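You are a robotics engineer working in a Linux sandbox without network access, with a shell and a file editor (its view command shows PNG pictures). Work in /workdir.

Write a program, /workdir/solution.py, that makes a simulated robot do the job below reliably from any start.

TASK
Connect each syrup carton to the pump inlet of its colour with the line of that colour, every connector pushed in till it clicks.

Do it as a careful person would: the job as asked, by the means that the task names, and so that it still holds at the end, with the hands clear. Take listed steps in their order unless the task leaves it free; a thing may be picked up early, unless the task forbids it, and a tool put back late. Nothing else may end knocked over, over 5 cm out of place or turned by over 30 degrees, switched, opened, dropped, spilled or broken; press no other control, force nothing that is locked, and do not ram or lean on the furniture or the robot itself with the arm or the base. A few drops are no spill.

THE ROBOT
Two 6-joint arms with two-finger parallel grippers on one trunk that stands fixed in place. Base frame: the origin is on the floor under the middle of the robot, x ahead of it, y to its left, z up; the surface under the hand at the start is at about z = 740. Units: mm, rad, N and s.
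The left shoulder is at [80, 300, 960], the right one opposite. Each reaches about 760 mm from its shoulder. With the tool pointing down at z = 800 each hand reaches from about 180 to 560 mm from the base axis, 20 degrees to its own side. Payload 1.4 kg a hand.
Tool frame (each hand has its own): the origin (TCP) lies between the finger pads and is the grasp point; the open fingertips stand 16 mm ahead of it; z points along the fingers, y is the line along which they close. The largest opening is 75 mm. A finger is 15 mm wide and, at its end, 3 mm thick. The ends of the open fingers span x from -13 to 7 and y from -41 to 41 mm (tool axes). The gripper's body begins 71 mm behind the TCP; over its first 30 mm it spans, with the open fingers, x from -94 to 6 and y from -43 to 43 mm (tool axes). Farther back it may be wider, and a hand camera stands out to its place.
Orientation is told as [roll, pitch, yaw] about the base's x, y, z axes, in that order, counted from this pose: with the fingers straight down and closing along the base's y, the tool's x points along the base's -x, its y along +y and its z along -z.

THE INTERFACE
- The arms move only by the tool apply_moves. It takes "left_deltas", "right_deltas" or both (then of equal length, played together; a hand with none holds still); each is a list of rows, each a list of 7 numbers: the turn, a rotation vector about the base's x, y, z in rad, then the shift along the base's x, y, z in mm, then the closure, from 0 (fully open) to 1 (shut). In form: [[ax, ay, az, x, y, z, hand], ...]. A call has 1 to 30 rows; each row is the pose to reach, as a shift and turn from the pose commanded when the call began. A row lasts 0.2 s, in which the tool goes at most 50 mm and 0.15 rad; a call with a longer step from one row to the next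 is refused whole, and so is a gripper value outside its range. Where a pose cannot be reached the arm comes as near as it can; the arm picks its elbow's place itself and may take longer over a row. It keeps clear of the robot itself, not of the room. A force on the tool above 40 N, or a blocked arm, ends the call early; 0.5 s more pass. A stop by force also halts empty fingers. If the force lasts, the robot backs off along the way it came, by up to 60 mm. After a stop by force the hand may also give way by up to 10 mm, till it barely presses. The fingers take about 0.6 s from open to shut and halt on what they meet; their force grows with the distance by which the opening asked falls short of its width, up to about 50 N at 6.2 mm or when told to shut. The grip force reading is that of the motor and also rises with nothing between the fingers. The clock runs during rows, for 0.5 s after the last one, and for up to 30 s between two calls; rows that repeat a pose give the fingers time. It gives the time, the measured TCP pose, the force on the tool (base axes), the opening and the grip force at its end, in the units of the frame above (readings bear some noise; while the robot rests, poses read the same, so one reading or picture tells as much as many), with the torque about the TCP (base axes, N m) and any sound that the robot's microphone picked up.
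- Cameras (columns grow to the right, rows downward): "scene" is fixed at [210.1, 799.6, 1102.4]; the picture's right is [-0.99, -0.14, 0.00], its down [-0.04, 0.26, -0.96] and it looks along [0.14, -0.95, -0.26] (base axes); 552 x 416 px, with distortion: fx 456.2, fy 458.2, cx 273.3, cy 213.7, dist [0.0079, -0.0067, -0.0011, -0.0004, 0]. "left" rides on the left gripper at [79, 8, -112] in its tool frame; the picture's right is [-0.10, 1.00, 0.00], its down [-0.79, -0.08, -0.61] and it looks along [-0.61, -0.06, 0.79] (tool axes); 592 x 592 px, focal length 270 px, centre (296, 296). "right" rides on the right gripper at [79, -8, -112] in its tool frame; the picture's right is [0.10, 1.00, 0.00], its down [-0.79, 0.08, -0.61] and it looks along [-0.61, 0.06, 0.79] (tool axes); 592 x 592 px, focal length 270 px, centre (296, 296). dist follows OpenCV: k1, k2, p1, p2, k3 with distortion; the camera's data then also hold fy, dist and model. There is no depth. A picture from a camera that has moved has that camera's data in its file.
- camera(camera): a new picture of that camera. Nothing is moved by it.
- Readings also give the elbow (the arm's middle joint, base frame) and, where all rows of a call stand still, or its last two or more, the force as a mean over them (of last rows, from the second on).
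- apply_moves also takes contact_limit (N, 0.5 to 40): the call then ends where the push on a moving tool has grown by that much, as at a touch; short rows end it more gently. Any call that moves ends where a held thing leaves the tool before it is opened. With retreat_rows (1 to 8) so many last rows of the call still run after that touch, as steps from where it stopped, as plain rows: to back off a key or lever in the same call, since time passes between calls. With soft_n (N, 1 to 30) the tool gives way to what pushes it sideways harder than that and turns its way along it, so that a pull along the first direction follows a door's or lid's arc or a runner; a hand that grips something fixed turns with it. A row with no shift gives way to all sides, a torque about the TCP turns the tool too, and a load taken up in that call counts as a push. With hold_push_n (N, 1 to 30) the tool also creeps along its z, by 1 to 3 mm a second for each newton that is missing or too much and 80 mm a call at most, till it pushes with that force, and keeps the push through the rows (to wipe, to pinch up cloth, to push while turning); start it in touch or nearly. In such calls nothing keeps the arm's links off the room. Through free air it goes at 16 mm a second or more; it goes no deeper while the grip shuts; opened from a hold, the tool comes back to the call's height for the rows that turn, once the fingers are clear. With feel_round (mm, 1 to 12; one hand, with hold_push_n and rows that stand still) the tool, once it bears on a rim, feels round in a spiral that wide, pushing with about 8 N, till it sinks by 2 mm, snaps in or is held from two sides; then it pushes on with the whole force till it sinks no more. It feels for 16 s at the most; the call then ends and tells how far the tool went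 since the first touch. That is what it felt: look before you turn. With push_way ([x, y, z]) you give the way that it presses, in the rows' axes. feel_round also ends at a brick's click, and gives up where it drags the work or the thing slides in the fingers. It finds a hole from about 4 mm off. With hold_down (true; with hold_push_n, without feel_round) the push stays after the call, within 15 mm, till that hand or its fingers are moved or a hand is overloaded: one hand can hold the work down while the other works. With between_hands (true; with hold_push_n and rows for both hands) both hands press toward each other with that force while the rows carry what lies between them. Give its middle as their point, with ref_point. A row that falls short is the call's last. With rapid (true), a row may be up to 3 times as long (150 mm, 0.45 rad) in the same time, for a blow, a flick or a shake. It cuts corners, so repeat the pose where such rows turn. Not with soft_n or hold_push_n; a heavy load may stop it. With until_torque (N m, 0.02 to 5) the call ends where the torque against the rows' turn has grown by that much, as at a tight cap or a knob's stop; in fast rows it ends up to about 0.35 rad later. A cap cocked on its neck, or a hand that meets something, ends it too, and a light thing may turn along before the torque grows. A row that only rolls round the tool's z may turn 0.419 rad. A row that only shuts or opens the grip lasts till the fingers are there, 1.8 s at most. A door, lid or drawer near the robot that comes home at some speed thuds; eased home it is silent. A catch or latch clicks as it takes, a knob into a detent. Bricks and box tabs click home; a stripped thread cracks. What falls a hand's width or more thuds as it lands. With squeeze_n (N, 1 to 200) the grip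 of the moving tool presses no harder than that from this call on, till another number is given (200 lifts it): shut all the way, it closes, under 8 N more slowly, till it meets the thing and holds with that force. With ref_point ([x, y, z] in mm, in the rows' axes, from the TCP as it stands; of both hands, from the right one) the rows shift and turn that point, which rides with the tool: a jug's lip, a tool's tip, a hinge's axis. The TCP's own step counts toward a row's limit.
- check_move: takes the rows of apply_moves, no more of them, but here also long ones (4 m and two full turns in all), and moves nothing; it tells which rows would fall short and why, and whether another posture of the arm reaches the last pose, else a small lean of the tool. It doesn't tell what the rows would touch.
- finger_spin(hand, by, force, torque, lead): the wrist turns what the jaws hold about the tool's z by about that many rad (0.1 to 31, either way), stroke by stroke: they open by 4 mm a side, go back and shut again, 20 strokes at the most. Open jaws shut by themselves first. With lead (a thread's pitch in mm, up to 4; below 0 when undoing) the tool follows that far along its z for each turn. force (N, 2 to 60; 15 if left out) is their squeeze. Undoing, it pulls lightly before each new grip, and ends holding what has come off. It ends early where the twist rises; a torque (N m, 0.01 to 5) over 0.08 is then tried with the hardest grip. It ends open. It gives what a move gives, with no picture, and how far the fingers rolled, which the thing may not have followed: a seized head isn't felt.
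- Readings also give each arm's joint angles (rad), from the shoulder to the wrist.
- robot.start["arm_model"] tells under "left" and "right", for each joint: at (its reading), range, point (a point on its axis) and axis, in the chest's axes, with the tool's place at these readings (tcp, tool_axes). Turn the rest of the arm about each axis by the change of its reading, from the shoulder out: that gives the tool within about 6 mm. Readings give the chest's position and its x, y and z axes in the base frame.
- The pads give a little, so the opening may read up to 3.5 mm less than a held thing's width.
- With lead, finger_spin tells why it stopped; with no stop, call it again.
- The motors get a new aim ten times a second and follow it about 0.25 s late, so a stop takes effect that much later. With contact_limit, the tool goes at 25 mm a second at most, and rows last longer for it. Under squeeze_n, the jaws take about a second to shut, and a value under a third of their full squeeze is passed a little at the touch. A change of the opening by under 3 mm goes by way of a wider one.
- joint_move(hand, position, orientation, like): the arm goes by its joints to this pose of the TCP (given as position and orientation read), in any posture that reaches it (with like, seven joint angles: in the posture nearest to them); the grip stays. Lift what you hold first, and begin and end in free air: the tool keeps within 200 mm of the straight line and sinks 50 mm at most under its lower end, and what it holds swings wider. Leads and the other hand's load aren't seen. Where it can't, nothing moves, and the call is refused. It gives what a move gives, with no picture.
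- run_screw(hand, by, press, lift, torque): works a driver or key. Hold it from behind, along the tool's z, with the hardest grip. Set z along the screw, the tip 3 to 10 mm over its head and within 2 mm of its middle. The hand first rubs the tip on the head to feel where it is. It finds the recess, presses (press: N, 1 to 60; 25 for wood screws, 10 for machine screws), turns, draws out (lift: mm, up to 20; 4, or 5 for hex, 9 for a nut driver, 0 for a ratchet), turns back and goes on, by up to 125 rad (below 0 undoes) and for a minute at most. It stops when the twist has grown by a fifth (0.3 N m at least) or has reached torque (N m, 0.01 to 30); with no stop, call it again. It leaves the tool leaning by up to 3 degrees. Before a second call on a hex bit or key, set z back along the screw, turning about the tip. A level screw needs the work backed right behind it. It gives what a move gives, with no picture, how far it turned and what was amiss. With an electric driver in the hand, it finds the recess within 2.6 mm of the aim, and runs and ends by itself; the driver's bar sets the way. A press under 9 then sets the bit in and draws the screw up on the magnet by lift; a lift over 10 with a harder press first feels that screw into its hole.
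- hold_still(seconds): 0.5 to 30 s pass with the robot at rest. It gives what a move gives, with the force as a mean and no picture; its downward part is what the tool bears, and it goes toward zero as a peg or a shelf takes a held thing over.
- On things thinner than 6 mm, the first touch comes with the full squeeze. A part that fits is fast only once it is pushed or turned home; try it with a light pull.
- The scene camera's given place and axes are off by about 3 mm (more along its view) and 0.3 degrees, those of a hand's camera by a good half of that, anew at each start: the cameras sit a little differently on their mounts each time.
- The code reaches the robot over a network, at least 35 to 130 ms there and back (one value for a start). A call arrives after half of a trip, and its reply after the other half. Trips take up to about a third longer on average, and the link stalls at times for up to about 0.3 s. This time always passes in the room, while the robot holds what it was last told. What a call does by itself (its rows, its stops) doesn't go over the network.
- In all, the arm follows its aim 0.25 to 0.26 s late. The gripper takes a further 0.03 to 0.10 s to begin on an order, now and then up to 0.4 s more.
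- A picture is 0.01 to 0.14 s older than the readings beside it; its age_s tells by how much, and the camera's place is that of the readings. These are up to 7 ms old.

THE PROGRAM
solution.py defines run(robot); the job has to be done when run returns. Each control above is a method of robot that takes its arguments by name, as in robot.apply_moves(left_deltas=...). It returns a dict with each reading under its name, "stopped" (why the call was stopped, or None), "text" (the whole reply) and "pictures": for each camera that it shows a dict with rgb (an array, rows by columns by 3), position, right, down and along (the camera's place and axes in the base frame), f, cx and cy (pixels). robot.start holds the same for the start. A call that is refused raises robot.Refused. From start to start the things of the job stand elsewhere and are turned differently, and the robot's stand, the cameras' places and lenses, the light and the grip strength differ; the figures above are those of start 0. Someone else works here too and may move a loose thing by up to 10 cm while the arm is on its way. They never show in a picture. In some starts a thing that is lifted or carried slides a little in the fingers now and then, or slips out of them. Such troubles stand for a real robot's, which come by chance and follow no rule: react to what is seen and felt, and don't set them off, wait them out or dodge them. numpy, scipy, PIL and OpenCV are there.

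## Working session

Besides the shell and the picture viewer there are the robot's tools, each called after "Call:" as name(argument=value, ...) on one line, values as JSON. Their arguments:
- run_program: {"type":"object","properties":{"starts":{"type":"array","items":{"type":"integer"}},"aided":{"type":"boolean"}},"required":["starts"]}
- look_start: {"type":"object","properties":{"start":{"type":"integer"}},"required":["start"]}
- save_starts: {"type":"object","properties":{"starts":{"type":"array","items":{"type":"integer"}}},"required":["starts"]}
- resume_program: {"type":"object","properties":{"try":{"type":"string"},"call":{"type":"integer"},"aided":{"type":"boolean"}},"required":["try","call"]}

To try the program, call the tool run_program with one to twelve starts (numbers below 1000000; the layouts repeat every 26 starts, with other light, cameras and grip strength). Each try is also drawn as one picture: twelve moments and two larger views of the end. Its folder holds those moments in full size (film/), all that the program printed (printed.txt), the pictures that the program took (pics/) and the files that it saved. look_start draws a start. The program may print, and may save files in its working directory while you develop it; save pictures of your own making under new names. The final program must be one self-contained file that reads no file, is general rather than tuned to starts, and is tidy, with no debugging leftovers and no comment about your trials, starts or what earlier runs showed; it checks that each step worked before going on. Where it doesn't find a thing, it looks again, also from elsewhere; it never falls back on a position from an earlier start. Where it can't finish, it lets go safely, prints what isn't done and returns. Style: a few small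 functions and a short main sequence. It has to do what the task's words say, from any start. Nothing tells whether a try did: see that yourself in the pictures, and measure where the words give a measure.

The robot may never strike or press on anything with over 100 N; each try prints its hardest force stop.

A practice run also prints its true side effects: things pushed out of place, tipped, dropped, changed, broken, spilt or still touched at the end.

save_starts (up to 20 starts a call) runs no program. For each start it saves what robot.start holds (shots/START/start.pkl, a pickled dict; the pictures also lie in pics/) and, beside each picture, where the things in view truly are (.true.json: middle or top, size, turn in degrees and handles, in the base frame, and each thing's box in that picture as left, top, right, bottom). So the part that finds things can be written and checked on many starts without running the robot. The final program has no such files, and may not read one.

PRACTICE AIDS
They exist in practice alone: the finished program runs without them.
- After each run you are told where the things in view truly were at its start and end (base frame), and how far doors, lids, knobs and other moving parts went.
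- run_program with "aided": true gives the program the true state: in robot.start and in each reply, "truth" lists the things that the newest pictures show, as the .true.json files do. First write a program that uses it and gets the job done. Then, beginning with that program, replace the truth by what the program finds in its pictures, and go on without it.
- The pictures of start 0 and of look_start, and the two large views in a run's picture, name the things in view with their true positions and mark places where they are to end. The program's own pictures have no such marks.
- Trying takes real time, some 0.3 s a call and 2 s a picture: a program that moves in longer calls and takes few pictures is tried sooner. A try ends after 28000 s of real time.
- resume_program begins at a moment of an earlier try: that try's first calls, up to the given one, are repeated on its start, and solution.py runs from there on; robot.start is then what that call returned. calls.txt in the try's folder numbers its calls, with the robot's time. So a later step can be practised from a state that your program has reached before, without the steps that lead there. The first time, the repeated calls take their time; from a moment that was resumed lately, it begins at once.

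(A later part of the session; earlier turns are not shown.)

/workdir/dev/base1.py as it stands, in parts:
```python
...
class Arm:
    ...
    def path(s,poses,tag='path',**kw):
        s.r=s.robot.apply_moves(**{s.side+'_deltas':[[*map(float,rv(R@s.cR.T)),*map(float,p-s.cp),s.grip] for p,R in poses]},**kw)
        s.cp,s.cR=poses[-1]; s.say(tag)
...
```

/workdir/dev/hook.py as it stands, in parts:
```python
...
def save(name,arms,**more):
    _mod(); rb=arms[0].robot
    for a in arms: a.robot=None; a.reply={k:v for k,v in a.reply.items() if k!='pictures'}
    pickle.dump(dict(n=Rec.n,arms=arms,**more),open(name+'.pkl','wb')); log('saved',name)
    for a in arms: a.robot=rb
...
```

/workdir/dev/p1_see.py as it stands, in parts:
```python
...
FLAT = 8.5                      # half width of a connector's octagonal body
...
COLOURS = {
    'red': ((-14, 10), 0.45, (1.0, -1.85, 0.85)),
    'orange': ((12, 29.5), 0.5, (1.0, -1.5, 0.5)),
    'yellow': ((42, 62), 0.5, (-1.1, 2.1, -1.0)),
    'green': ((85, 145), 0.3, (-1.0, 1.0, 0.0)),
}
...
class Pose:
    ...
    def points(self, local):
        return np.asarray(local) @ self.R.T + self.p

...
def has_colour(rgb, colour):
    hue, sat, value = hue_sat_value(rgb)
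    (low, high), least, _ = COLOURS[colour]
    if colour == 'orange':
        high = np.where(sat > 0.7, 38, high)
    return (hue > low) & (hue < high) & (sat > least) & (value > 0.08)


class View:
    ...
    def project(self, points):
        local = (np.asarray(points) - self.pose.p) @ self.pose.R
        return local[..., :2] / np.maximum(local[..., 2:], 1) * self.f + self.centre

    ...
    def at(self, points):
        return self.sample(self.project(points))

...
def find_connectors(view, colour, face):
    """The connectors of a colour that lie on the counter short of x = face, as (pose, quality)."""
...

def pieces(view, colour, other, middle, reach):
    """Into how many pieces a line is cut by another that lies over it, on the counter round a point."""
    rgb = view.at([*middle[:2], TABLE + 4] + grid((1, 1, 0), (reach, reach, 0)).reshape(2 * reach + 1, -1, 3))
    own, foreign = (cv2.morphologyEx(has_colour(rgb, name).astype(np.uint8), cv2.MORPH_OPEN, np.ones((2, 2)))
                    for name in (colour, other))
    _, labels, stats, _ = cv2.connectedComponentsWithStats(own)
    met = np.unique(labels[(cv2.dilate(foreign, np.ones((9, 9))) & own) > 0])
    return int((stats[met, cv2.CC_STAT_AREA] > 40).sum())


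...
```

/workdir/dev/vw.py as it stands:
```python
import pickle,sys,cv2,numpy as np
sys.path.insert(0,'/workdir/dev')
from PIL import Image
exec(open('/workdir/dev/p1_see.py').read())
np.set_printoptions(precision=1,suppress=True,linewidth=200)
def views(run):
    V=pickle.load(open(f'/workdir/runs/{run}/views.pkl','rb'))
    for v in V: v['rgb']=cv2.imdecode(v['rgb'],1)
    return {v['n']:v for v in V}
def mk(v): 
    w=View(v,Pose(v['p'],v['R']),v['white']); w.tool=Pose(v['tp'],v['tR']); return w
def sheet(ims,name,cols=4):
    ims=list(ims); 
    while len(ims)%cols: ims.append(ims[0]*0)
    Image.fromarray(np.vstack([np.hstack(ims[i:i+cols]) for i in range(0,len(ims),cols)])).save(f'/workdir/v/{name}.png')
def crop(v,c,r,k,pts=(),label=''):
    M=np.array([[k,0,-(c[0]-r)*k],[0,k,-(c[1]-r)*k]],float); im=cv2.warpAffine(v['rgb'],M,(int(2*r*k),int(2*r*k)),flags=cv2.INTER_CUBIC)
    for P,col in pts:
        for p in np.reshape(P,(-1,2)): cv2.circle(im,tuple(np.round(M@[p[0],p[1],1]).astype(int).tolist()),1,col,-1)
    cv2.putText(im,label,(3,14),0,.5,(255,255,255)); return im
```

Call:
run_program(starts=[142,143,144,145,146,147,148,149,150,151,152,153])

```text
start 142: the program ran to its end; ended at 593 s after 368 calls; force stops 0; side effects: none; picture: runs/035_start142/film.png
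truly, at the start (base frame, mm): red syrup line middle [341.0, 138.0, 746.0]; red connector middle [401.0, 228.0, 748.0], turned 123.0 degrees; red connector middle [448.0, 173.0, 749.0], turned 129.0 degrees; green syrup line middle [353.0, -44.0, 744.0]; green connector middle [461.0, -24.0, 748.0], turned 77.0 degrees; green connector middle [452.0, -104.0, 748.0], turned 80.0 degrees; orange syrup line middle [351.0, 79.0, 748.0]; orange connector middle [449.0, 45.0, 749.0], turned 93.0 degrees; orange connector middle [463.0, 109.0, 748.0], turned 88.0 degrees; yellow syrup line middle [330.0, -223.0, 744.0]; yellow connector middle [431.0, -276.0, 748.0], turned 84.0 degrees; yellow connector middle [440.0, -192.0, 748.0], turned 84.0 degrees; cranberry syrup carton middle [602.0, 275.0, 820.0], turned -90.0 degrees; napkin caddy middle [467.0, 482.0, 758.0], turned -90.0 degrees; orange syrup carton middle [602.0, -203.0, 820.0], turned -90.0 degrees; lime syrup carton middle [590.0, 157.0, 820.0], turned -95.0 degrees
truly, at the end (base frame, mm): red syrup line middle [432.0, 141.0, 780.0]; red connector middle [519.0, 274.0, 790.0], turned 93.0 degrees; red connector middle [518.0, 9.0, 790.0], turned 88.0 degrees; green syrup line middle [415.0, 108.0, 771.0]; green connector middle [519.0, 152.0, 790.0], turned 90.0 degrees; green connector middle [518.0, 64.0, 790.0], turned 90.0 degrees; orange syrup line middle [415.0, -153.0, 770.0]; orange connector middle [518.0, -203.0, 789.0], turned 89.0 degrees; orange connector middle [518.0, -104.0, 790.0], turned 90.0 degrees; yellow syrup line middle [431.0, -181.0, 780.0]; yellow connector middle [519.0, -314.0, 790.0], turned 87.0 degrees; yellow connector middle [518.0, -49.0, 790.0], turned 92.0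 degrees; valve sleeve middle [322.0, -522.0, 760.0], turned 90.0 degrees; valve piston middle [427.0, -522.0, 768.0], turned 90.0 degrees; valve sleeve middle [322.0, -577.0, 760.0], turned 90.0 degrees; napkin caddy middle [467.0, 482.0, 758.0], turned -90.0 degrees
a connector is out of reach
All eight connectors clicked in.

start 143: the program ran to its end; ended at 468 s after 312 calls; force stops 0; side effects: none; picture: runs/035_start143/film.png
truly, at the start (base frame, mm): red syrup line middle [339.0, 376.0, 744.0]; red connector middle [448.0, 407.0, 748.0], turned 84.0 degrees; red connector middle [440.0, 324.0, 748.0], turned 85.0 degrees; green syrup line middle [360.0, -13.0, 744.0]; green connector middle [455.0, 50.0, 748.0], turned 102.0 degrees; green connector middle [472.0, -32.0, 748.0], turned 102.0 degrees; orange syrup line middle [323.0, 184.0, 744.0]; orange connector middle [424.0, 132.0, 748.0], turned 84.0 degrees; orange connector middle [433.0, 215.0, 748.0], turned 84.0 degrees; yellow syrup line middle [289.0, -168.0, 744.0]; yellow connector middle [387.0, -226.0, 748.0], turned 81.0 degrees; yellow connector middle [400.0, -143.0, 748.0], turned 81.0 degrees; valve piston middle [427.0, -422.0, 768.0], turned 90.0 degrees; valve sleeve middle [322.0, -422.0, 760.0], turned 90.0 degrees; valve piston middle [427.0, -477.0, 768.0], turned 90.0 degrees; tonic syrup carton middle [593.0, -223.0, 820.0], turned -95.0 degrees
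truly, at the end (base frame, mm): red syrup line middle [432.0, 241.0, 780.0]; red connector middle [519.0, 374.0, 790.0], turned 91.0 degrees; red connector middle [518.0, 108.0, 790.0], turned 89.0 degrees; green syrup line middle [415.0, 209.0, 770.0]; green connector middle [519.0, 252.0, 790.0], turned 89.0 degrees; green connector middle [518.0, 164.0, 789.0], turned 90.0 degrees; orange syrup line middle [414.0, -53.0, 770.0]; orange connector middle [518.0, -101.0, 790.0], turned 90.0 degrees; orange connector middle [518.0, -4.0, 790.0], turned 90.0 degrees; yellow syrup line middle [435.0, -87.0, 781.0]; yellow connector middle [519.0, -227.0, 790.0], turned 86.0 degrees; yellow connector middle [518.0, 51.0, 790.0], turned 92.0 degrees; valve sleeve middle [322.0, -422.0, 760.0], turned 90.0 degrees; valve sleeve middle [322.0, -477.0, 760.0], turned 90.0 degrees; valve piston middle [427.0, -422.0, 768.0], turned 90.0 degrees; valve piston middle [427.0, -477.0, 768.0], turned 90.0 degrees
All eight connectors clicked in.

start 144: the program ran to its end; ended at 577 s after 368 calls; force stops 0; side effects: none; picture: runs/035_start144/film.png
truly, at the start (base frame, mm): red syrup line middle [255.0, 243.0, 744.0]; red connector middle [344.0, 313.0, 748.0], turned 107.0 degrees; red connector middle [368.0, 233.0, 748.0], turned 107.0 degrees; green syrup line middle [258.0, -90.0, 744.0]; green connector middle [349.0, -21.0, 748.0], turned 106.0 degrees; green connector middle [372.0, -102.0, 748.0], turned 106.0 degrees; orange syrup line middle [274.0, 91.0, 744.0]; orange connector middle [387.0, 87.0, 748.0], turned 110.0 degrees; orange connector middle [359.0, 166.0, 748.0], turned 110.0 degrees; yellow syrup line middle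 [227.0, -264.0, 743.0]; yellow connector middle [340.0, -251.0, 748.0], turned 118.0 degrees; yellow connector middle [300.0, -177.0, 748.0], turned 118.0 degrees; tonic syrup carton middle [552.0, -265.0, 820.0], turned -90.0 degrees; valve piston middle [377.0, -472.0, 768.0], turned 90.0 degrees; orange syrup carton middle [545.0, -144.0, 820.0], turned -94.0 degrees; valve sleeve middle [272.0, -472.0, 760.0], turned 90.0 degrees
truly, at the end (base frame, mm): red syrup line middle [384.0, 195.0, 781.0]; red connector middle [469.0, 332.0, 790.0], turned 92.0 degrees; red connector middle [468.0, 58.0, 790.0], turned 89.0 degrees; green syrup line middle [365.0, 160.0, 771.0]; green connector middle [469.0, 204.0, 790.0], turned 90.0 degrees; green connector middle [468.0, 114.0, 790.0], turned 90.0 degrees; orange syrup line middle [365.0, -101.0, 771.0]; orange connector middle [469.0, -149.0, 790.0], turned 89.0 degrees; orange connector middle [468.0, -54.0, 790.0], turned 90.0 degrees; yellow syrup line middle [380.0, -131.0, 780.0]; yellow connector middle [468.0, -264.0, 790.0], turned 87.0 degrees; yellow connector middle [468.0, 1.0, 790.0], turned 92.0 degrees; valve piston middle [377.0, -472.0, 768.0], turned 90.0 degrees; valve sleeve middle [272.0, -472.0, 760.0], turned 90.0 degrees; valve piston middle [377.0, -527.0, 768.0], turned 90.0 degrees; valve sleeve middle [272.0, -527.0, 760.0], turned 90.0 degrees
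All eight connectors clicked in.

start 145: the program ran to its end; ended at 520 s after 339 calls; force stops 1, the hardest at 40 N; side effects: none; picture: runs/035_start145/film.png
truly, at the start (base frame, mm): red syrup line middle [256.0, 139.0, 743.0]; red connector middle [363.0, 175.0, 748.0], turned 86.0 degrees; red connector middle [359.0, 85.0, 748.0], turned 83.0 degrees; green syrup line middle [364.0, -145.0, 744.0]; green connector middle [451.0, -81.0, 748.0], turned 113.0 degrees; green connector middle [484.0, -158.0, 748.0], turned 113.0 degrees; orange syrup line middle [333.0, 89.0, 746.0]; orange connector middle [443.0, 61.0, 748.0], turned 97.0 degrees; orange connector middle [431.0, 138.0, 748.0], turned 94.0 degrees; yellow syrup line middle [263.0, -285.0, 743.0]; yellow connector middle [376.0, -294.0, 748.0], turned 107.0 degrees; yellow connector middle [352.0, -214.0, 748.0], turned 107.0 degrees; valve sleeve middle [322.0, -522.0, 760.0], turned 90.0 degrees; valve sleeve middle [322.0, -577.0, 760.0], turned 90.0 degrees; valve piston middle [427.0, -522.0, 768.0], turned 90.0 degrees; valve sleeve middle [322.0, -632.0, 760.0], turned 90.0 degrees
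truly, at the end (base frame, mm): red syrup line middle [433.0, 143.0, 780.0]; red connector middle [519.0, 277.0, 790.0], turned 93.0 degrees; red connector middle [518.0, 9.0, 790.0], turned 88.0 degrees; green syrup line middle [416.0, 123.0, 770.0]; green connector middle [519.0, 149.0, 790.0], turned 90.0 degrees; green connector middle [518.0, 64.0, 790.0], turned 90.0 degrees; orange syrup line middle [415.0, -153.0, 771.0]; orange connector middle [519.0, -203.0, 790.0], turned 90.0 degrees; orange connector middle [518.0, -104.0, 790.0], turned 90.0 degrees; yellow syrup line middle [431.0, -181.0, 780.0]; yellow connector middle [519.0, -314.0, 790.0], turned 88.0 degrees; yellow connector middle [518.0, -49.0, 790.0], turned 92.0 degrees; valve sleeve middle [322.0, -522.0, 760.0], turned 90.0 degrees; valve piston middle [427.0, -522.0, 768.0], turned 90.0 degrees; valve sleeve middle [322.0, -577.0, 760.0], turned 90.0 degrees; napkin caddy middle [467.0, 482.0, 758.0], turned -90.0 degrees
All eight connectors clicked in.

start 146: the program ran to its end; ended at 527 s after 339 calls; force stops 0; side effects: none; picture: runs/035_start146/film.png
truly, at the start (base frame, mm): red syrup line middle [247.0, 183.0, 742.0]; red connector middle [330.0, 259.0, 748.0], turned 113.0 degrees; red connector middle [357.0, 194.0, 749.0], turned 115.0 degrees; green syrup line middle [341.0, -58.0, 744.0]; green connector middle [445.0, -12.0, 748.0], turned 92.0 degrees; green connector middle [448.0, -96.0, 748.0], turned 92.0 degrees; orange syrup line middle [338.0, 84.0, 744.0]; orange connector middle [447.0, 45.0, 748.0], turned 91.0 degrees; orange connector middle [441.0, 130.0, 748.0], turned 91.0 degrees; yellow syrup line middle [327.0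, -243.0, 744.0]; yellow connector middle [430.0, -290.0, 748.0], turned 87.0 degrees; yellow connector middle [434.0, -206.0, 748.0], turned 87.0 degrees; cranberry syrup carton middle [602.0, 275.0, 820.0], turned -90.0 degrees; napkin caddy middle [467.0, 482.0, 758.0], turned -90.0 degrees; lime syrup carton middle [583.0, 158.0, 820.0], turned -93.0 degrees; orange syrup carton middle [602.0, -203.0, 820.0], turned -90.0 degrees
truly, at the end (base frame, mm): red syrup line middle [432.0, 141.0, 780.0]; red connector middle [519.0, 274.0, 790.0], turned 92.0 degrees; red connector middle [518.0, 8.0, 790.0], turned 89.0 degrees; green syrup line middle [415.0, 109.0, 771.0]; green connector middle [518.0, 155.0, 790.0], turned 90.0 degrees; green connector middle [518.0, 64.0, 790.0], turned 90.0 degrees; orange syrup line middle [415.0, -153.0, 770.0]; orange connector middle [519.0, -203.0, 790.0], turned 89.0 degrees; orange connector middle [518.0, -104.0, 790.0], turned 89.0 degrees; yellow syrup line middle [431.0, -182.0, 779.0]; yellow connector middle [519.0, -314.0, 790.0], turned 88.0 degrees; yellow connector middle [518.0, -49.0, 790.0], turned 92.0 degrees; valve sleeve middle [322.0, -522.0, 760.0], turned 90.0 degrees; valve piston middle [427.0, -522.0, 768.0], turned 90.0 degrees; valve sleeve middle [322.0, -577.0, 760.0], turned 90.0 degrees; napkin caddy middle [467.0, 482.0, 758.0], turned -90.0 degrees
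All eight connectors clicked in.

start 147: the program ran to its end; ended at 510 s after 324 calls; force stops 0; side effects: none; picture: runs/035_start147/film.png
truly, at the start (base frame, mm): red syrup line middle [337.0, 141.0, 746.0]; red connector middle [433.0, 204.0, 748.0], turned 104.0 degrees; red connector middle [444.0, 132.0, 749.0], turned 108.0 degrees; green syrup line middle [357.0, -124.0, 744.0]; green connector middle [470.0, -112.0, 748.0], turned 74.0 degrees; green connector middle [447.0, -193.0, 748.0], turned 74.0 degrees; orange syrup line middle [358.0, 20.0, 744.0]; orange connector middle [442.0, -56.0, 748.0], turned 71.0 degrees; orange connector middle [472.0, 21.0, 748.0], turned 68.0 degrees; yellow syrup line middle [297.0, -307.0, 744.0]; yellow connector middle [400.0, -356.0, 748.0], turned 87.0 degrees; yellow connector middle [405.0, -272.0, 748.0], turned 87.0 degrees; napkin caddy middle [467.0, 432.0, 758.0], turned -90.0 degrees; cranberry syrup carton middle [602.0, 225.0, 820.0], turned -90.0 degrees; orange syrup carton middle [592.0, -246.0, 820.0], turned -91.0 degrees; lime syrup carton middle [586.0, 101.0, 820.0], turned -89.0 degrees
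truly, at the end (base frame, mm): red syrup line middle [432.0, 91.0, 780.0]; red connector middle [519.0, 225.0, 790.0], turned 92.0 degrees; red connector middle [518.0, -41.0, 790.0], turned 89.0 degrees; green syrup line middle [415.0, 59.0, 771.0]; green connector middle [519.0, 105.0, 790.0], turned 91.0 degrees; green connector middle [518.0, 14.0, 790.0], turned 90.0 degrees; orange syrup line middle [414.0, -200.0, 772.0]; orange connector middle [518.0, -247.0, 790.0], turned 90.0 degrees; orange connector middle [518.0, -154.0, 790.0], turned 90.0 degrees; yellow syrup line middle [434.0, -235.0, 782.0]; yellow connector middle [519.0, -372.0, 790.0], turned 87.0 degrees; yellow connector middle [518.0, -98.0, 790.0], turned 91.0 degrees; napkin caddy middle [467.0, 432.0, 758.0], turned -90.0 degrees; valve sleeve middle [322.0, -572.0, 760.0], turned 90.0 degrees; valve piston middle [427.0, -572.0, 768.0], turned 90.0 degrees; valve sleeve middle [322.0, -627.0, 760.0], turned 90.0 degrees
All eight connectors clicked in.

start 148: the program ran to its end; ended at 884 s after 587 calls; force stops 2, the hardest at 40 N; side effects: none; picture: runs/035_start148/film.png
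truly, at the start (base frame, mm): red syrup line middle [318.0, 191.0, 744.0]; red connector middle [432.0, 184.0, 748.0], turned 65.0 degrees; red connector middle [396.0, 108.0, 748.0], turned 65.0 degrees; green syrup line middle [383.0, -142.0, 744.0]; green connector middle [489.0, -101.0, 748.0], turned 90.0 degrees; green connector middle [488.0, -185.0, 748.0], turned 90.0 degrees; orange syrup line middle [331.0, 26.0, 744.0]; orange connector middle [408.0, -57.0, 748.0], turned 65.0 degrees; orange connector middle [444.0, 19.0, 748.0], turned 65.0 degrees; yellow syrup line middle [287.0, -356.0, 744.0]; yellow connector middle [399.0, -336.0, 748.0], turned 122.0 degrees; yellow connector middle [355.0, -265.0, 748.0], turned 122.0 degrees; napkin caddy middle [467.0, 432.0, 758.0], turned -90.0 degrees; orange syrup carton middle [602.0, -253.0, 820.0], turned -90.0 degrees; cranberry syrup carton middle [602.0, 225.0, 820.0], turned -90.0 degrees; tonic syrup carton middle [602.0, -365.0, 820.0], turned -90.0 degrees
truly, at the end (base frame, mm): red syrup line middle [432.0, 91.0, 778.0]; red connector middle [519.0, 224.0, 790.0], turned 93.0 degrees; red connector middle [518.0, -41.0, 790.0], turned 88.0 degrees; green syrup line middle [424.0, 88.0, 770.0]; green connector middle [460.0, 152.0, 795.0], turned -20.0 degrees; green connector middle [519.0, 114.0, 789.0], turned -89.0 degrees; orange syrup line middle [415.0, -203.0, 770.0]; orange connector middle [519.0, -253.0, 790.0], turned 90.0 degrees; orange connector middle [518.0, -154.0, 789.0], turned 90.0 degrees; yellow syrup line middle [432.0, -231.0, 775.0]; yellow connector middle [518.0, -363.0, 790.0], turned 87.0 degrees; yellow connector middle [518.0, -99.0, 790.0], turned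 92.0 degrees; valve sleeve middle [322.0, -572.0, 760.0], turned 90.0 degrees; napkin caddy middle [467.0, 432.0, 758.0], turned -90.0 degrees; valve piston middle [427.0, -572.0, 768.0], turned 90.0 degrees; valve sleeve middle [322.0, -627.0, 760.0], turned 90.0 degrees
the orange connector was not gripped
no loose green connector was found
no loose green connector was found
no loose green connector was found
the orange connector was not gripped
no loose green connector was found
no loose green connector was found
a connector is out of reach
Not done: green line to the pump

start 149: the program ran to its end; ended at 560 s after 342 calls; force stops 1, the hardest at 40 N; side effects: none; picture: runs/035_start149/film.png
truly, at the start (base frame, mm): red syrup line middle [278.0, 125.0, 744.0]; red connector middle [390.0, 142.0, 748.0], turned 77.0 degrees; red connector middle [371.0, 60.0, 748.0], turned 77.0 degrees; green syrup line middle [296.0, -159.0, 746.0]; green connector middle [417.0, -156.0, 748.0], turned 62.0 degrees; green connector middle [378.0, -231.0, 748.0], turned 63.0 degrees; orange syrup line middle [258.0, -52.0, 744.0]; orange connector middle [359.0, -102.0, 748.0], turned 86.0 degrees; orange connector middle [366.0, -18.0, 748.0], turned 85.0 degrees; yellow syrup line middle [283.0, -383.0, 744.0]; yellow connector middle [394.0, -404.0, 748.0], turned 101.0 degrees; yellow connector middle [378.0, -321.0, 748.0], turned 101.0 degrees; napkin caddy middle [417.0, 382.0, 758.0], turned -90.0 degrees; orange syrup carton middle [531.0, -293.0, 820.0], turned -87.0 degrees; cranberry syrup carton middle [527.0, 183.0, 820.0], turned -85.0 degrees; tonic syrup carton middle [538.0, -419.0, 820.0], turned -91.0 degrees
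truly, at the end (base frame, mm): red syrup line middle [386.0, 49.0, 783.0]; red connector middle [469.0, 189.0, 790.0], turned 92.0 degrees; red connector middle [468.0, -91.0, 790.0], turned 88.0 degrees; green syrup line middle [364.0, -7.0, 771.0]; green connector middle [467.0, 56.0, 789.0], turned 92.0 degrees; green connector middle [468.0, -36.0, 790.0], turned 90.0 degrees; orange syrup line middle [364.0, -246.0, 770.0]; orange connector middle [466.0, -290.0, 789.0], turned 90.0 degrees; orange connector middle [468.0, -204.0, 790.0], turned 90.0 degrees; yellow syrup line middle [382.0, -282.0, 780.0]; yellow connector middle [468.0, -417.0, 790.0], turned 87.0 degrees; yellow connector middle [468.0, -148.0, 790.0], turned 91.0 degrees; napkin caddy middle [417.0, 382.0, 758.0], turned -90.0 degrees; tonic syrup carton middle [552.0, -419.0, 820.0], turned -90.0 degrees; orange syrup carton middle [550.0, -290.0, 820.0], turned -90.0 degrees; valve piston middle [377.0, -622.0, 768.0], turned 90.0 degrees
All eight connectors clicked in.

start 150: the program ran to its end; ended at 547 s after 344 calls; force stops 0; side effects: none; picture: runs/035_start150/film.png
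truly, at the start (base frame, mm): red syrup line middle [352.0, 185.0, 744.0]; red connector middle [456.0, 228.0, 748.0], turned 91.0 degrees; red connector middle [458.0, 144.0, 748.0], turned 91.0 degrees; green syrup line middle [342.0, -242.0, 744.0]; green connector middle [434.0, -203.0, 748.0], turned 89.0 degrees; green connector middle [456.0, -254.0, 748.0], turned 102.0 degrees; orange syrup line middle [378.0, -98.0, 744.0]; orange connector middle [494.0, -83.0, 748.0], turned 117.0 degrees; orange connector middle [453.0, -29.0, 748.0], turned 107.0 degrees; yellow syrup line middle [263.0, -335.0, 745.0]; yellow connector middle [381.0, -340.0, 748.0], turned 108.0 degrees; yellow connector middle [342.0, -247.0, 749.0], turned 118.0 degrees; orange syrup carton middle [594.0, -245.0, 820.0], turned -96.0 degrees; napkin caddy middle [467.0, 432.0, 758.0], turned -90.0 degrees; cranberry syrup carton middle [602.0, 225.0, 820.0], turned -90.0 degrees; tonic syrup carton middle [602.0, -365.0, 820.0], turned -90.0 degrees
truly, at the end (base frame, mm): red syrup line middle [432.0, 91.0, 780.0]; red connector middle [519.0, 224.0, 790.0], turned 93.0 degrees; red connector middle [518.0, -42.0, 790.0], turned 89.0 degrees; green syrup line middle [415.0, 58.0, 771.0]; green connector middle [519.0, 103.0, 790.0], turned 91.0 degrees; green connector middle [518.0, 14.0, 790.0], turned 90.0 degrees; orange syrup line middle [415.0, -202.0, 772.0]; orange connector middle [519.0, -251.0, 790.0], turned 89.0 degrees; orange connector middle [518.0, -154.0, 790.0], turned 90.0 degrees; yellow syrup line middle [431.0, -230.0, 781.0]; yellow connector middle [518.0, -364.0, 790.0], turned 87.0 degrees; yellow connector middle [518.0, -98.0, 790.0], turned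 91.0 degrees; napkin caddy middle [467.0, 432.0, 758.0], turned -90.0 degrees; valve sleeve middle [322.0, -572.0, 760.0], turned 90.0 degrees; valve piston middle [427.0, -572.0, 768.0], turned 90.0 degrees; valve sleeve middle [322.0, -627.0, 760.0], turned 90.0 degrees
All eight connectors clicked in.

start 151: the program ran to its end; ended at 566 s after 366 calls; force stops 1, the hardest at 41 N; side effects: none; picture: runs/035_start151/film.png
truly, at the start (base frame, mm): red syrup line middle [275.0, 105.0, 743.0]; red connector middle [334.0, 189.0, 748.0], turned 123.0 degrees; red connector middle [360.0, 164.0, 748.0], turned 146.0 degrees; green syrup line middle [336.0, -152.0, 744.0]; green connector middle [449.0, -162.0, 748.0], turned 63.0 degrees; green connector middle [412.0, -237.0, 748.0], turned 63.0 degrees; orange syrup line middle [383.0, 30.0, 744.0]; orange connector middle [466.0, -54.0, 748.0], turned 65.0 degrees; orange connector middle [492.0, 26.0, 748.0], turned 64.0 degrees; yellow syrup line middle [362.0, -365.0, 744.0]; yellow connector middle [475.0, -371.0, 748.0], turned 108.0 degrees; yellow connector middle [449.0, -292.0, 748.0], turned 108.0 degrees; napkin caddy middle [467.0, 432.0, 758.0], turned -90.0 degrees; orange syrup carton middle [573.0, -241.0, 820.0], turned -93.0 degrees; cranberry syrup carton middle [602.0, 225.0, 820.0], turned -90.0 degrees; lime syrup carton middle [602.0, 113.0, 820.0], turned -90.0 degrees
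truly, at the end (base frame, mm): red syrup line middle [432.0, 91.0, 780.0]; red connector middle [518.0, 224.0, 790.0], turned 93.0 degrees; red connector middle [518.0, -41.0, 790.0], turned 89.0 degrees; green syrup line middle [415.0, 64.0, 770.0]; green connector middle [519.0, 113.0, 790.0], turned 90.0 degrees; green connector middle [518.0, 14.0, 790.0], turned 90.0 degrees; orange syrup line middle [415.0, -199.0, 770.0]; orange connector middle [519.0, -246.0, 790.0], turned 89.0 degrees; orange connector middle [518.0, -154.0, 790.0], turned 90.0 degrees; yellow syrup line middle [436.0, -239.0, 781.0]; yellow connector middle [519.0, -380.0, 790.0], turned 87.0 degrees; yellow connector middle [518.0, -98.0, 790.0], turned 92.0 degrees; valve sleeve middle [322.0, -572.0, 760.0], turned 90.0 degrees; napkin caddy middle [467.0, 432.0, 758.0], turned -90.0 degrees; valve piston middle [427.0, -572.0, 768.0], turned 90.0 degrees; valve sleeve middle [322.0, -627.0, 760.0], turned 90.0 degrees
All eight connectors clicked in.

start 152: the program ran to its end; ended at 499 s after 309 calls; force stops 1, the hardest at 40 N; side effects: none; picture: runs/035_start152/film.png
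truly, at the start (base frame, mm): red syrup line middle [329.0, 318.0, 744.0]; red connector middle [443.0, 313.0, 748.0], turned 65.0 degrees; red connector middle [408.0, 236.0, 748.0], turned 66.0 degrees; green syrup line middle [330.0, -77.0, 744.0]; green connector middle [424.0, -15.0, 748.0], turned 99.0 degrees; green connector middle [441.0, -100.0, 748.0], turned 102.0 degrees; orange syrup line middle [327.0, 78.0, 744.0]; orange connector middle [441.0, 80.0, 748.0], turned 113.0 degrees; orange connector middle [408.0, 157.0, 748.0], turned 113.0 degrees; yellow syrup line middle [334.0, -197.0, 746.0]; yellow connector middle [431.0, -230.0, 748.0], turned 94.0 degrees; yellow connector middle [443.0, -182.0, 749.0], turned 79.0 degrees; valve sleeve middle [322.0, -472.0, 760.0], turned 90.0 degrees; valve sleeve middle [322.0, -527.0, 760.0], turned 90.0 degrees; valve piston middle [427.0, -472.0, 768.0], turned 90.0 degrees; valve sleeve middle [322.0, -582.0, 760.0], turned 90.0 degrees
truly, at the end (base frame, mm): red syrup line middle [432.0, 191.0, 780.0]; red connector middle [519.0, 324.0, 790.0], turned 92.0 degrees; red connector middle [518.0, 59.0, 790.0], turned 88.0 degrees; green syrup line middle [415.0, 162.0, 770.0]; green connector middle [519.0, 210.0, 790.0], turned 91.0 degrees; green connector middle [518.0, 114.0, 790.0], turned 90.0 degrees; orange syrup line middle [415.0, -97.0, 770.0]; orange connector middle [519.0, -142.0, 790.0], turned 89.0 degrees; orange connector middle [518.0, -54.0, 790.0], turned 89.0 degrees; yellow syrup line middle [435.0, -138.0, 780.0]; yellow connector middle [519.0, -279.0, 790.0], turned 86.0 degrees; yellow connector middle [518.0, 1.0, 790.0], turned 92.0 degrees; valve sleeve middle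 [322.0, -472.0, 760.0], turned 90.0 degrees; valve piston middle [427.0, -472.0, 768.0], turned 90.0 degrees; valve sleeve middle [322.0, -527.0, 760.0], turned 90.0 degrees; valve piston middle [427.0, -527.0, 768.0], turned 90.0 degrees
All eight connectors clicked in.

start 153: the program ran to its end; ended at 578 s after 376 calls; force stops 4, the hardest at 42 N; side effects: none; picture: runs/035_start153/film.png
truly, at the start (base frame, mm): red syrup line middle [255.0, 181.0, 743.0]; red connector middle [340.0, 257.0, 748.0], turned 110.0 degrees; red connector middle [369.0, 178.0, 748.0], turned 110.0 degrees; green syrup line middle [296.0, -84.0, 744.0]; green connector middle [379.0, -25.0, 748.0], turned 100.0 degrees; green connector middle [409.0, -75.0, 748.0], turned 115.0 degrees; orange syrup line middle [370.0, 73.0, 744.0]; orange connector middle [460.0, 3.0, 748.0], turned 74.0 degrees; orange connector middle [483.0, 84.0, 748.0], turned 74.0 degrees; yellow syrup line middle [270.0, -247.0, 743.0]; yellow connector middle [356.0, -307.0, 748.0], turned 77.0 degrees; yellow connector middle [374.0, -263.0, 748.0], turned 60.0 degrees; cranberry syrup carton middle [578.0, 276.0, 820.0], turned -90.0 degrees; napkin caddy middle [467.0, 482.0, 758.0], turned -90.0 degrees; lime syrup carton middle [602.0, 152.0, 820.0], turned -90.0 degrees; orange syrup carton middle [602.0, -203.0, 820.0], turned -90.0 degrees
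truly, at the end (base frame, mm): red syrup line middle [432.0, 141.0, 779.0]; red connector middle [519.0, 274.0, 790.0], turned 92.0 degrees; red connector middle [518.0, 9.0, 790.0], turned 89.0 degrees; green syrup line middle [415.0, 108.0, 770.0]; green connector middle [519.0, 153.0, 790.0], turned 90.0 degrees; green connector middle [518.0, 64.0, 790.0], turned 90.0 degrees; orange syrup line middle [415.0, -153.0, 770.0]; orange connector middle [519.0, -203.0, 790.0], turned 90.0 degrees; orange connector middle [518.0, -104.0, 789.0], turned 90.0 degrees; yellow syrup line middle [432.0, -181.0, 779.0]; yellow connector middle [519.0, -314.0, 790.0], turned 88.0 degrees; yellow connector middle [518.0, -48.0, 790.0], turned 92.0 degrees; valve sleeve middle [322.0, -522.0, 760.0], turned 90.0 degrees; valve piston middle [427.0, -522.0, 768.0], turned 90.0 degrees; valve sleeve middle [322.0, -577.0, 760.0], turned 90.0 degrees; napkin caddy middle [467.0, 482.0, 758.0], turned -90.0 degrees
the red connector was not gripped
the red connector was not gripped
the red connector was not gripped
All eight connectors clicked in.
```

View /workdir/runs/035_start148/film.png

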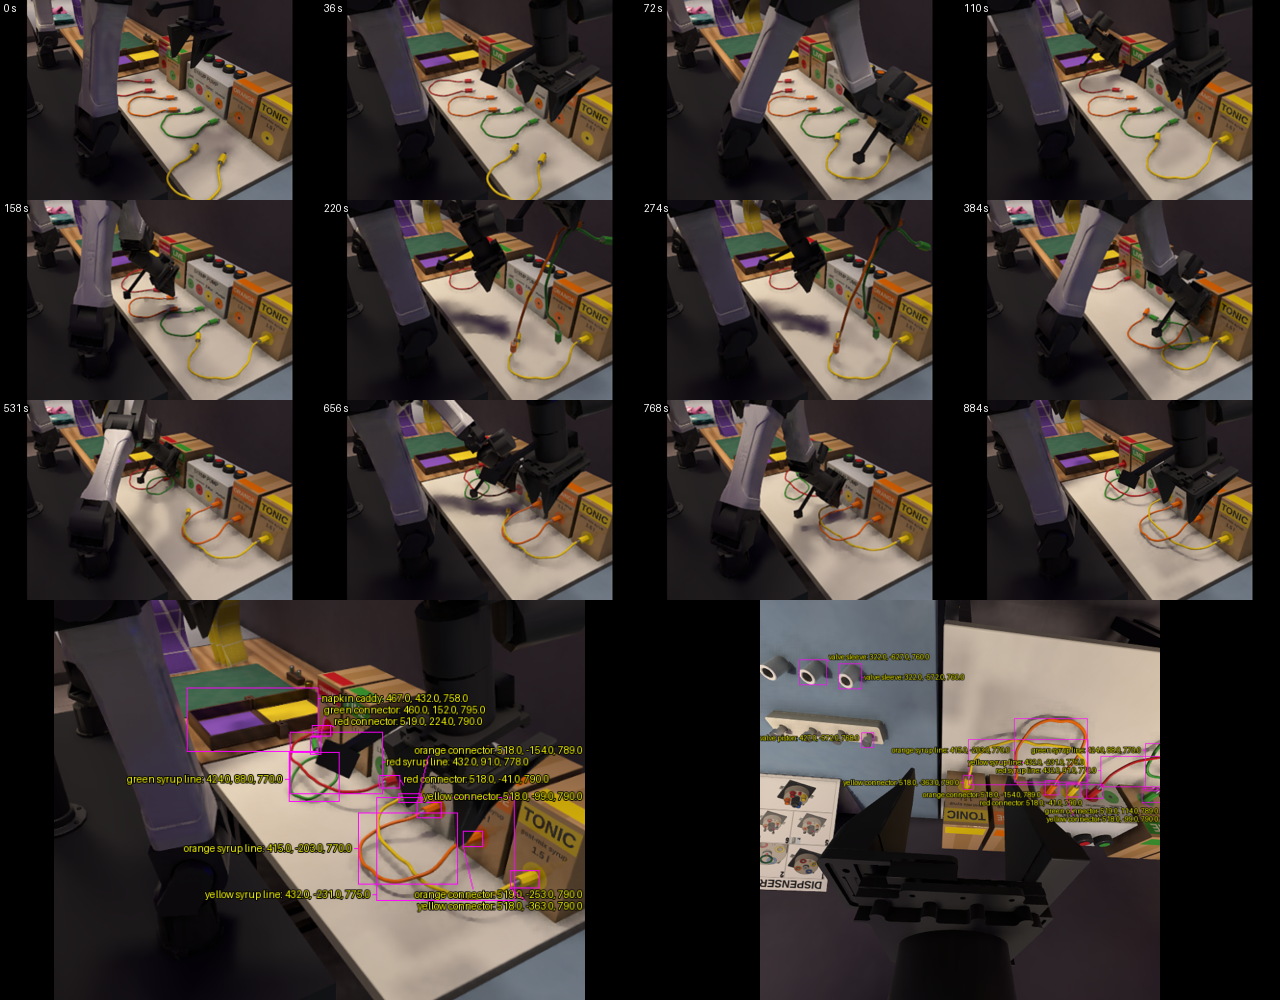

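```bash
cd /workdir; ls runs/035_start148/pics | grep png | tr '\n' ' ' | cut -c1-2600; ls runs/035_start148/film; head -3 runs/035_start148/calls.txt; grep -c . runs/035_start148/calls.txt; grep -nE "hold_still|joint_move" runs/035_start148/calls.txt
```

```text
000_left.png 000_right.png 000_scene.png 003_left.png 006_left.png 008_left.png 012_right.png 014_right.png 017_right.png 026_left.png 030_right.png 032_right.png 035_right.png 047_right.png 051_right.png 066_left.png 069_left.png 071_left.png 083_left.png 087_left.png 103_right.png 107_left.png 111_right.png 113_right.png 115_right.png 117_right.png 128_right.png 130_right.png 132_right.png 134_right.png 137_right.png 147_left.png 149_left.png 168_left.png 170_left.png 173_left.png 175_left.png 177_left.png 179_left.png 181_left.png 183_left.png 186_left.png 188_left.png 190_left.png 192_left.png 194_left.png 196_left.png 199_left.png 201_left.png 203_left.png 205_left.png 207_left.png 210_left.png 212_left.png 214_left.png 216_left.png 218_left.png 220_left.png 222_left.png 225_left.png 227_left.png 234_right.png 241_right.png 243_right.png 245_right.png 248_right.png 250_right.png 268_right.png 270_right.png 273_right.png 281_right.png 283_right.png 291_right.png 294_right.png 322_right.png 324_right.png 331_right.png 335_right.png 348_left.png 351_right.png 353_right.png 355_right.png 369_right.png 373_right.png 386_right.png 390_right.png 407_left.png 410_right.png 413_left.png 416_right.png 420_left.png 423_right.png 426_left.png 429_right.png 432_left.png 434_left.png 436_left.png 448_left.png 451_left.png 463_left.png 468_left.png 481_left.png 484_left.png 500_left.png 503_left.png 514_left.png 517_left.png 528_left.png 531_left.png 544_right.png 546_right.png 548_right.png 550_right.png 558_right.png 564_right.png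 595_right.png 597_right.png 600_left.png 602_left.png 605_right.png 608_left.png 611_right.png 614_left.png 618_right.png 621_left.png 624_right.png 627_left.png 630_right.png 632_right.png 635_left.png 637_left.png 639_left.png 641_left.png 
00_0s.png
01_36s.png
02_72s.png
03_110s.png
04_158s.png
05_220s.png
06_274s.png
07_384s.png
08_531s.png
09_656s.png
10_768s.png
11_884s.png
1 1.8 s apply_moves
2 3.6 s apply_moves
3 3.6 s camera
587
197:197 288.4 s hold_still
```

```bash
cd /workdir; python3 - <<'E'
from PIL import Image
d='runs/035_start148/'
ims=[Image.open(d+'film/'+n).convert('RGB').resize((552,416)) for n in ('04_158s.png','05_220s.png','07_384s.png')]
hs=[Image.open(d+f'pics/{n}.png').convert('RGB').rotate(180).resize((414,414)) for n in ('103_right','111_right','115_right','117_right','128_right','132_right','134_right','137_right')]
S=Image.new('RGB',(1656,416+828))
for i,m in enumerate(ims): S.paste(m,(552*i,0))
for i,m in enumerate(hs): S.paste(m,(414*(i%4),416+414*(i//4)))
S.save('v/a.png')
E
grep -h "rank\|] fetch ('\(orange\|green\)', 'carton')" runs/02[258]_start{44,70,96,122}/dev.txt 2>/dev/null | head; ls runs | sed 's/.*start//' | awk '$1%26==18' | tr '\n' ' '
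```

```text
148 
```

View /workdir/v/a.png

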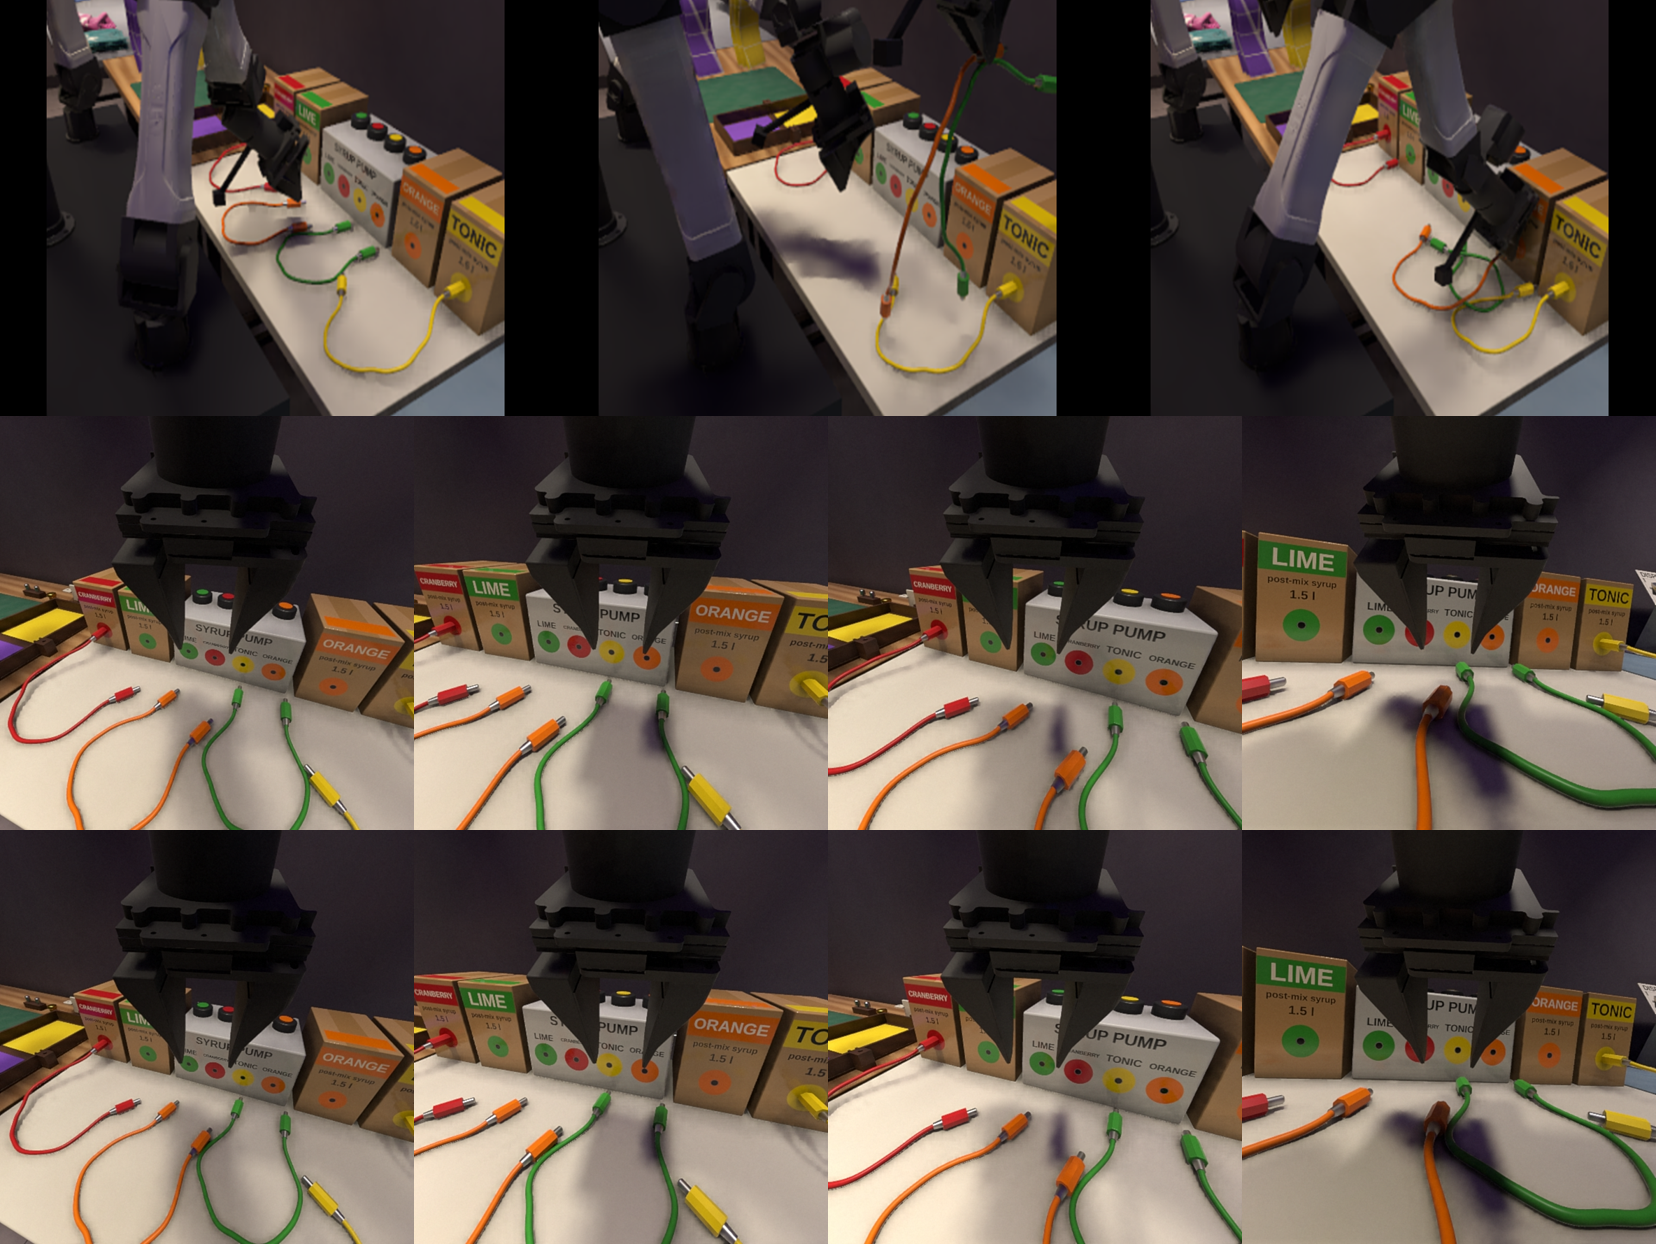

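```bash
cd /workdir
python3 - <<'E'
s=open('dev/p1_see.py').read()
s=s.replace('''def pieces(view, colour''','''def room_beside(view, connector, colour):
    """How far from a connector's axis another line lies where the fingers come down, to its right and its left."""
    offsets = np.arange(9.0, 41.0)
    rgb = view.at(connector.points([[[[x, side * y, 4 - FLAT] for x in range(-20, 1, 2)] for y in offsets] for side in (-1, 1)]))
    foreign = np.any([has_colour(rgb, other) for other in COLOURS if other != colour], 0)
    taken = (foreign[:, :-2] & foreign[:, 1:-1] & foreign[:, 2:]).sum(2) > 1
    return np.where(taken.any(1), offsets[taken.argmax(1)], offsets[-1])


def pieces(view, colour''')
open('dev/p1_see.py','w').write(s)
E
cat > dev/t36.py <<'E'
import sys; sys.path.insert(0,'dev')
from vw import *
import glob,os,re
ims=[]; tot=0; ops=[]
for d in sorted(sum([glob.glob(f'runs/{r}_*') for r in sys.argv[1:]],[])):
    V=views(os.path.basename(d)); D=open(d+'/dev.txt').read().split('\n'); col=None
    for i,x in enumerate(D):
        m=re.search(r"\] fetch \('(\w+)'",x)
        if m: col=m.group(1)
        if '  shut' in x: ops.append(float(x.split('op=')[1]))
        if '  prefit' in x:
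            n=int(re.match(r'\[(\d+)\]',x).group(1)); v=V[n]; w=mk(v); tot+=1
            C=find_connectors(w,col,v['face'])
            if not C: continue
            aim=w.tool.p+w.tool.R[:,2]*20; c=min(C,key=lambda c:np.linalg.norm((c[0].p-aim)[:2]))[0]
            r=room_beside(w,c,col)
            if r.min()<24:
                sh=[y for y in D[i:i+40] if '  shut' in y][:1]
                op=sh[0].split('op=')[1] if sh else ''; z=re.search(r'shut \[(.*?)\]',sh[0]).group(1).split()[2] if sh else ''
                pts=w.project(c.points([[x_,s*r[(s+1)//2],4-FLAT] for s in (-1,1) for x_ in range(-20,1,4)]))
                im=crop(v,w.project(c.p),55,2,[(pts,(255,255,255))],f'{d[-3:]} {n} {r.astype(int)} o{op} z{z}'); ims.append(im)
print(tot,len(ims)); print(np.unique(np.round(np.array(ops)*2)/2,return_counts=True))
sheet(ims[:42],'a',7)
E
python3 dev/t36.py 024 025 028
```

```text
439 19
(array([ 0. ,  4.5,  5. , 15. , 15.5, 16. , 16.5]), array([  8,   2,   1,  17, 392,  15,   1]))
```

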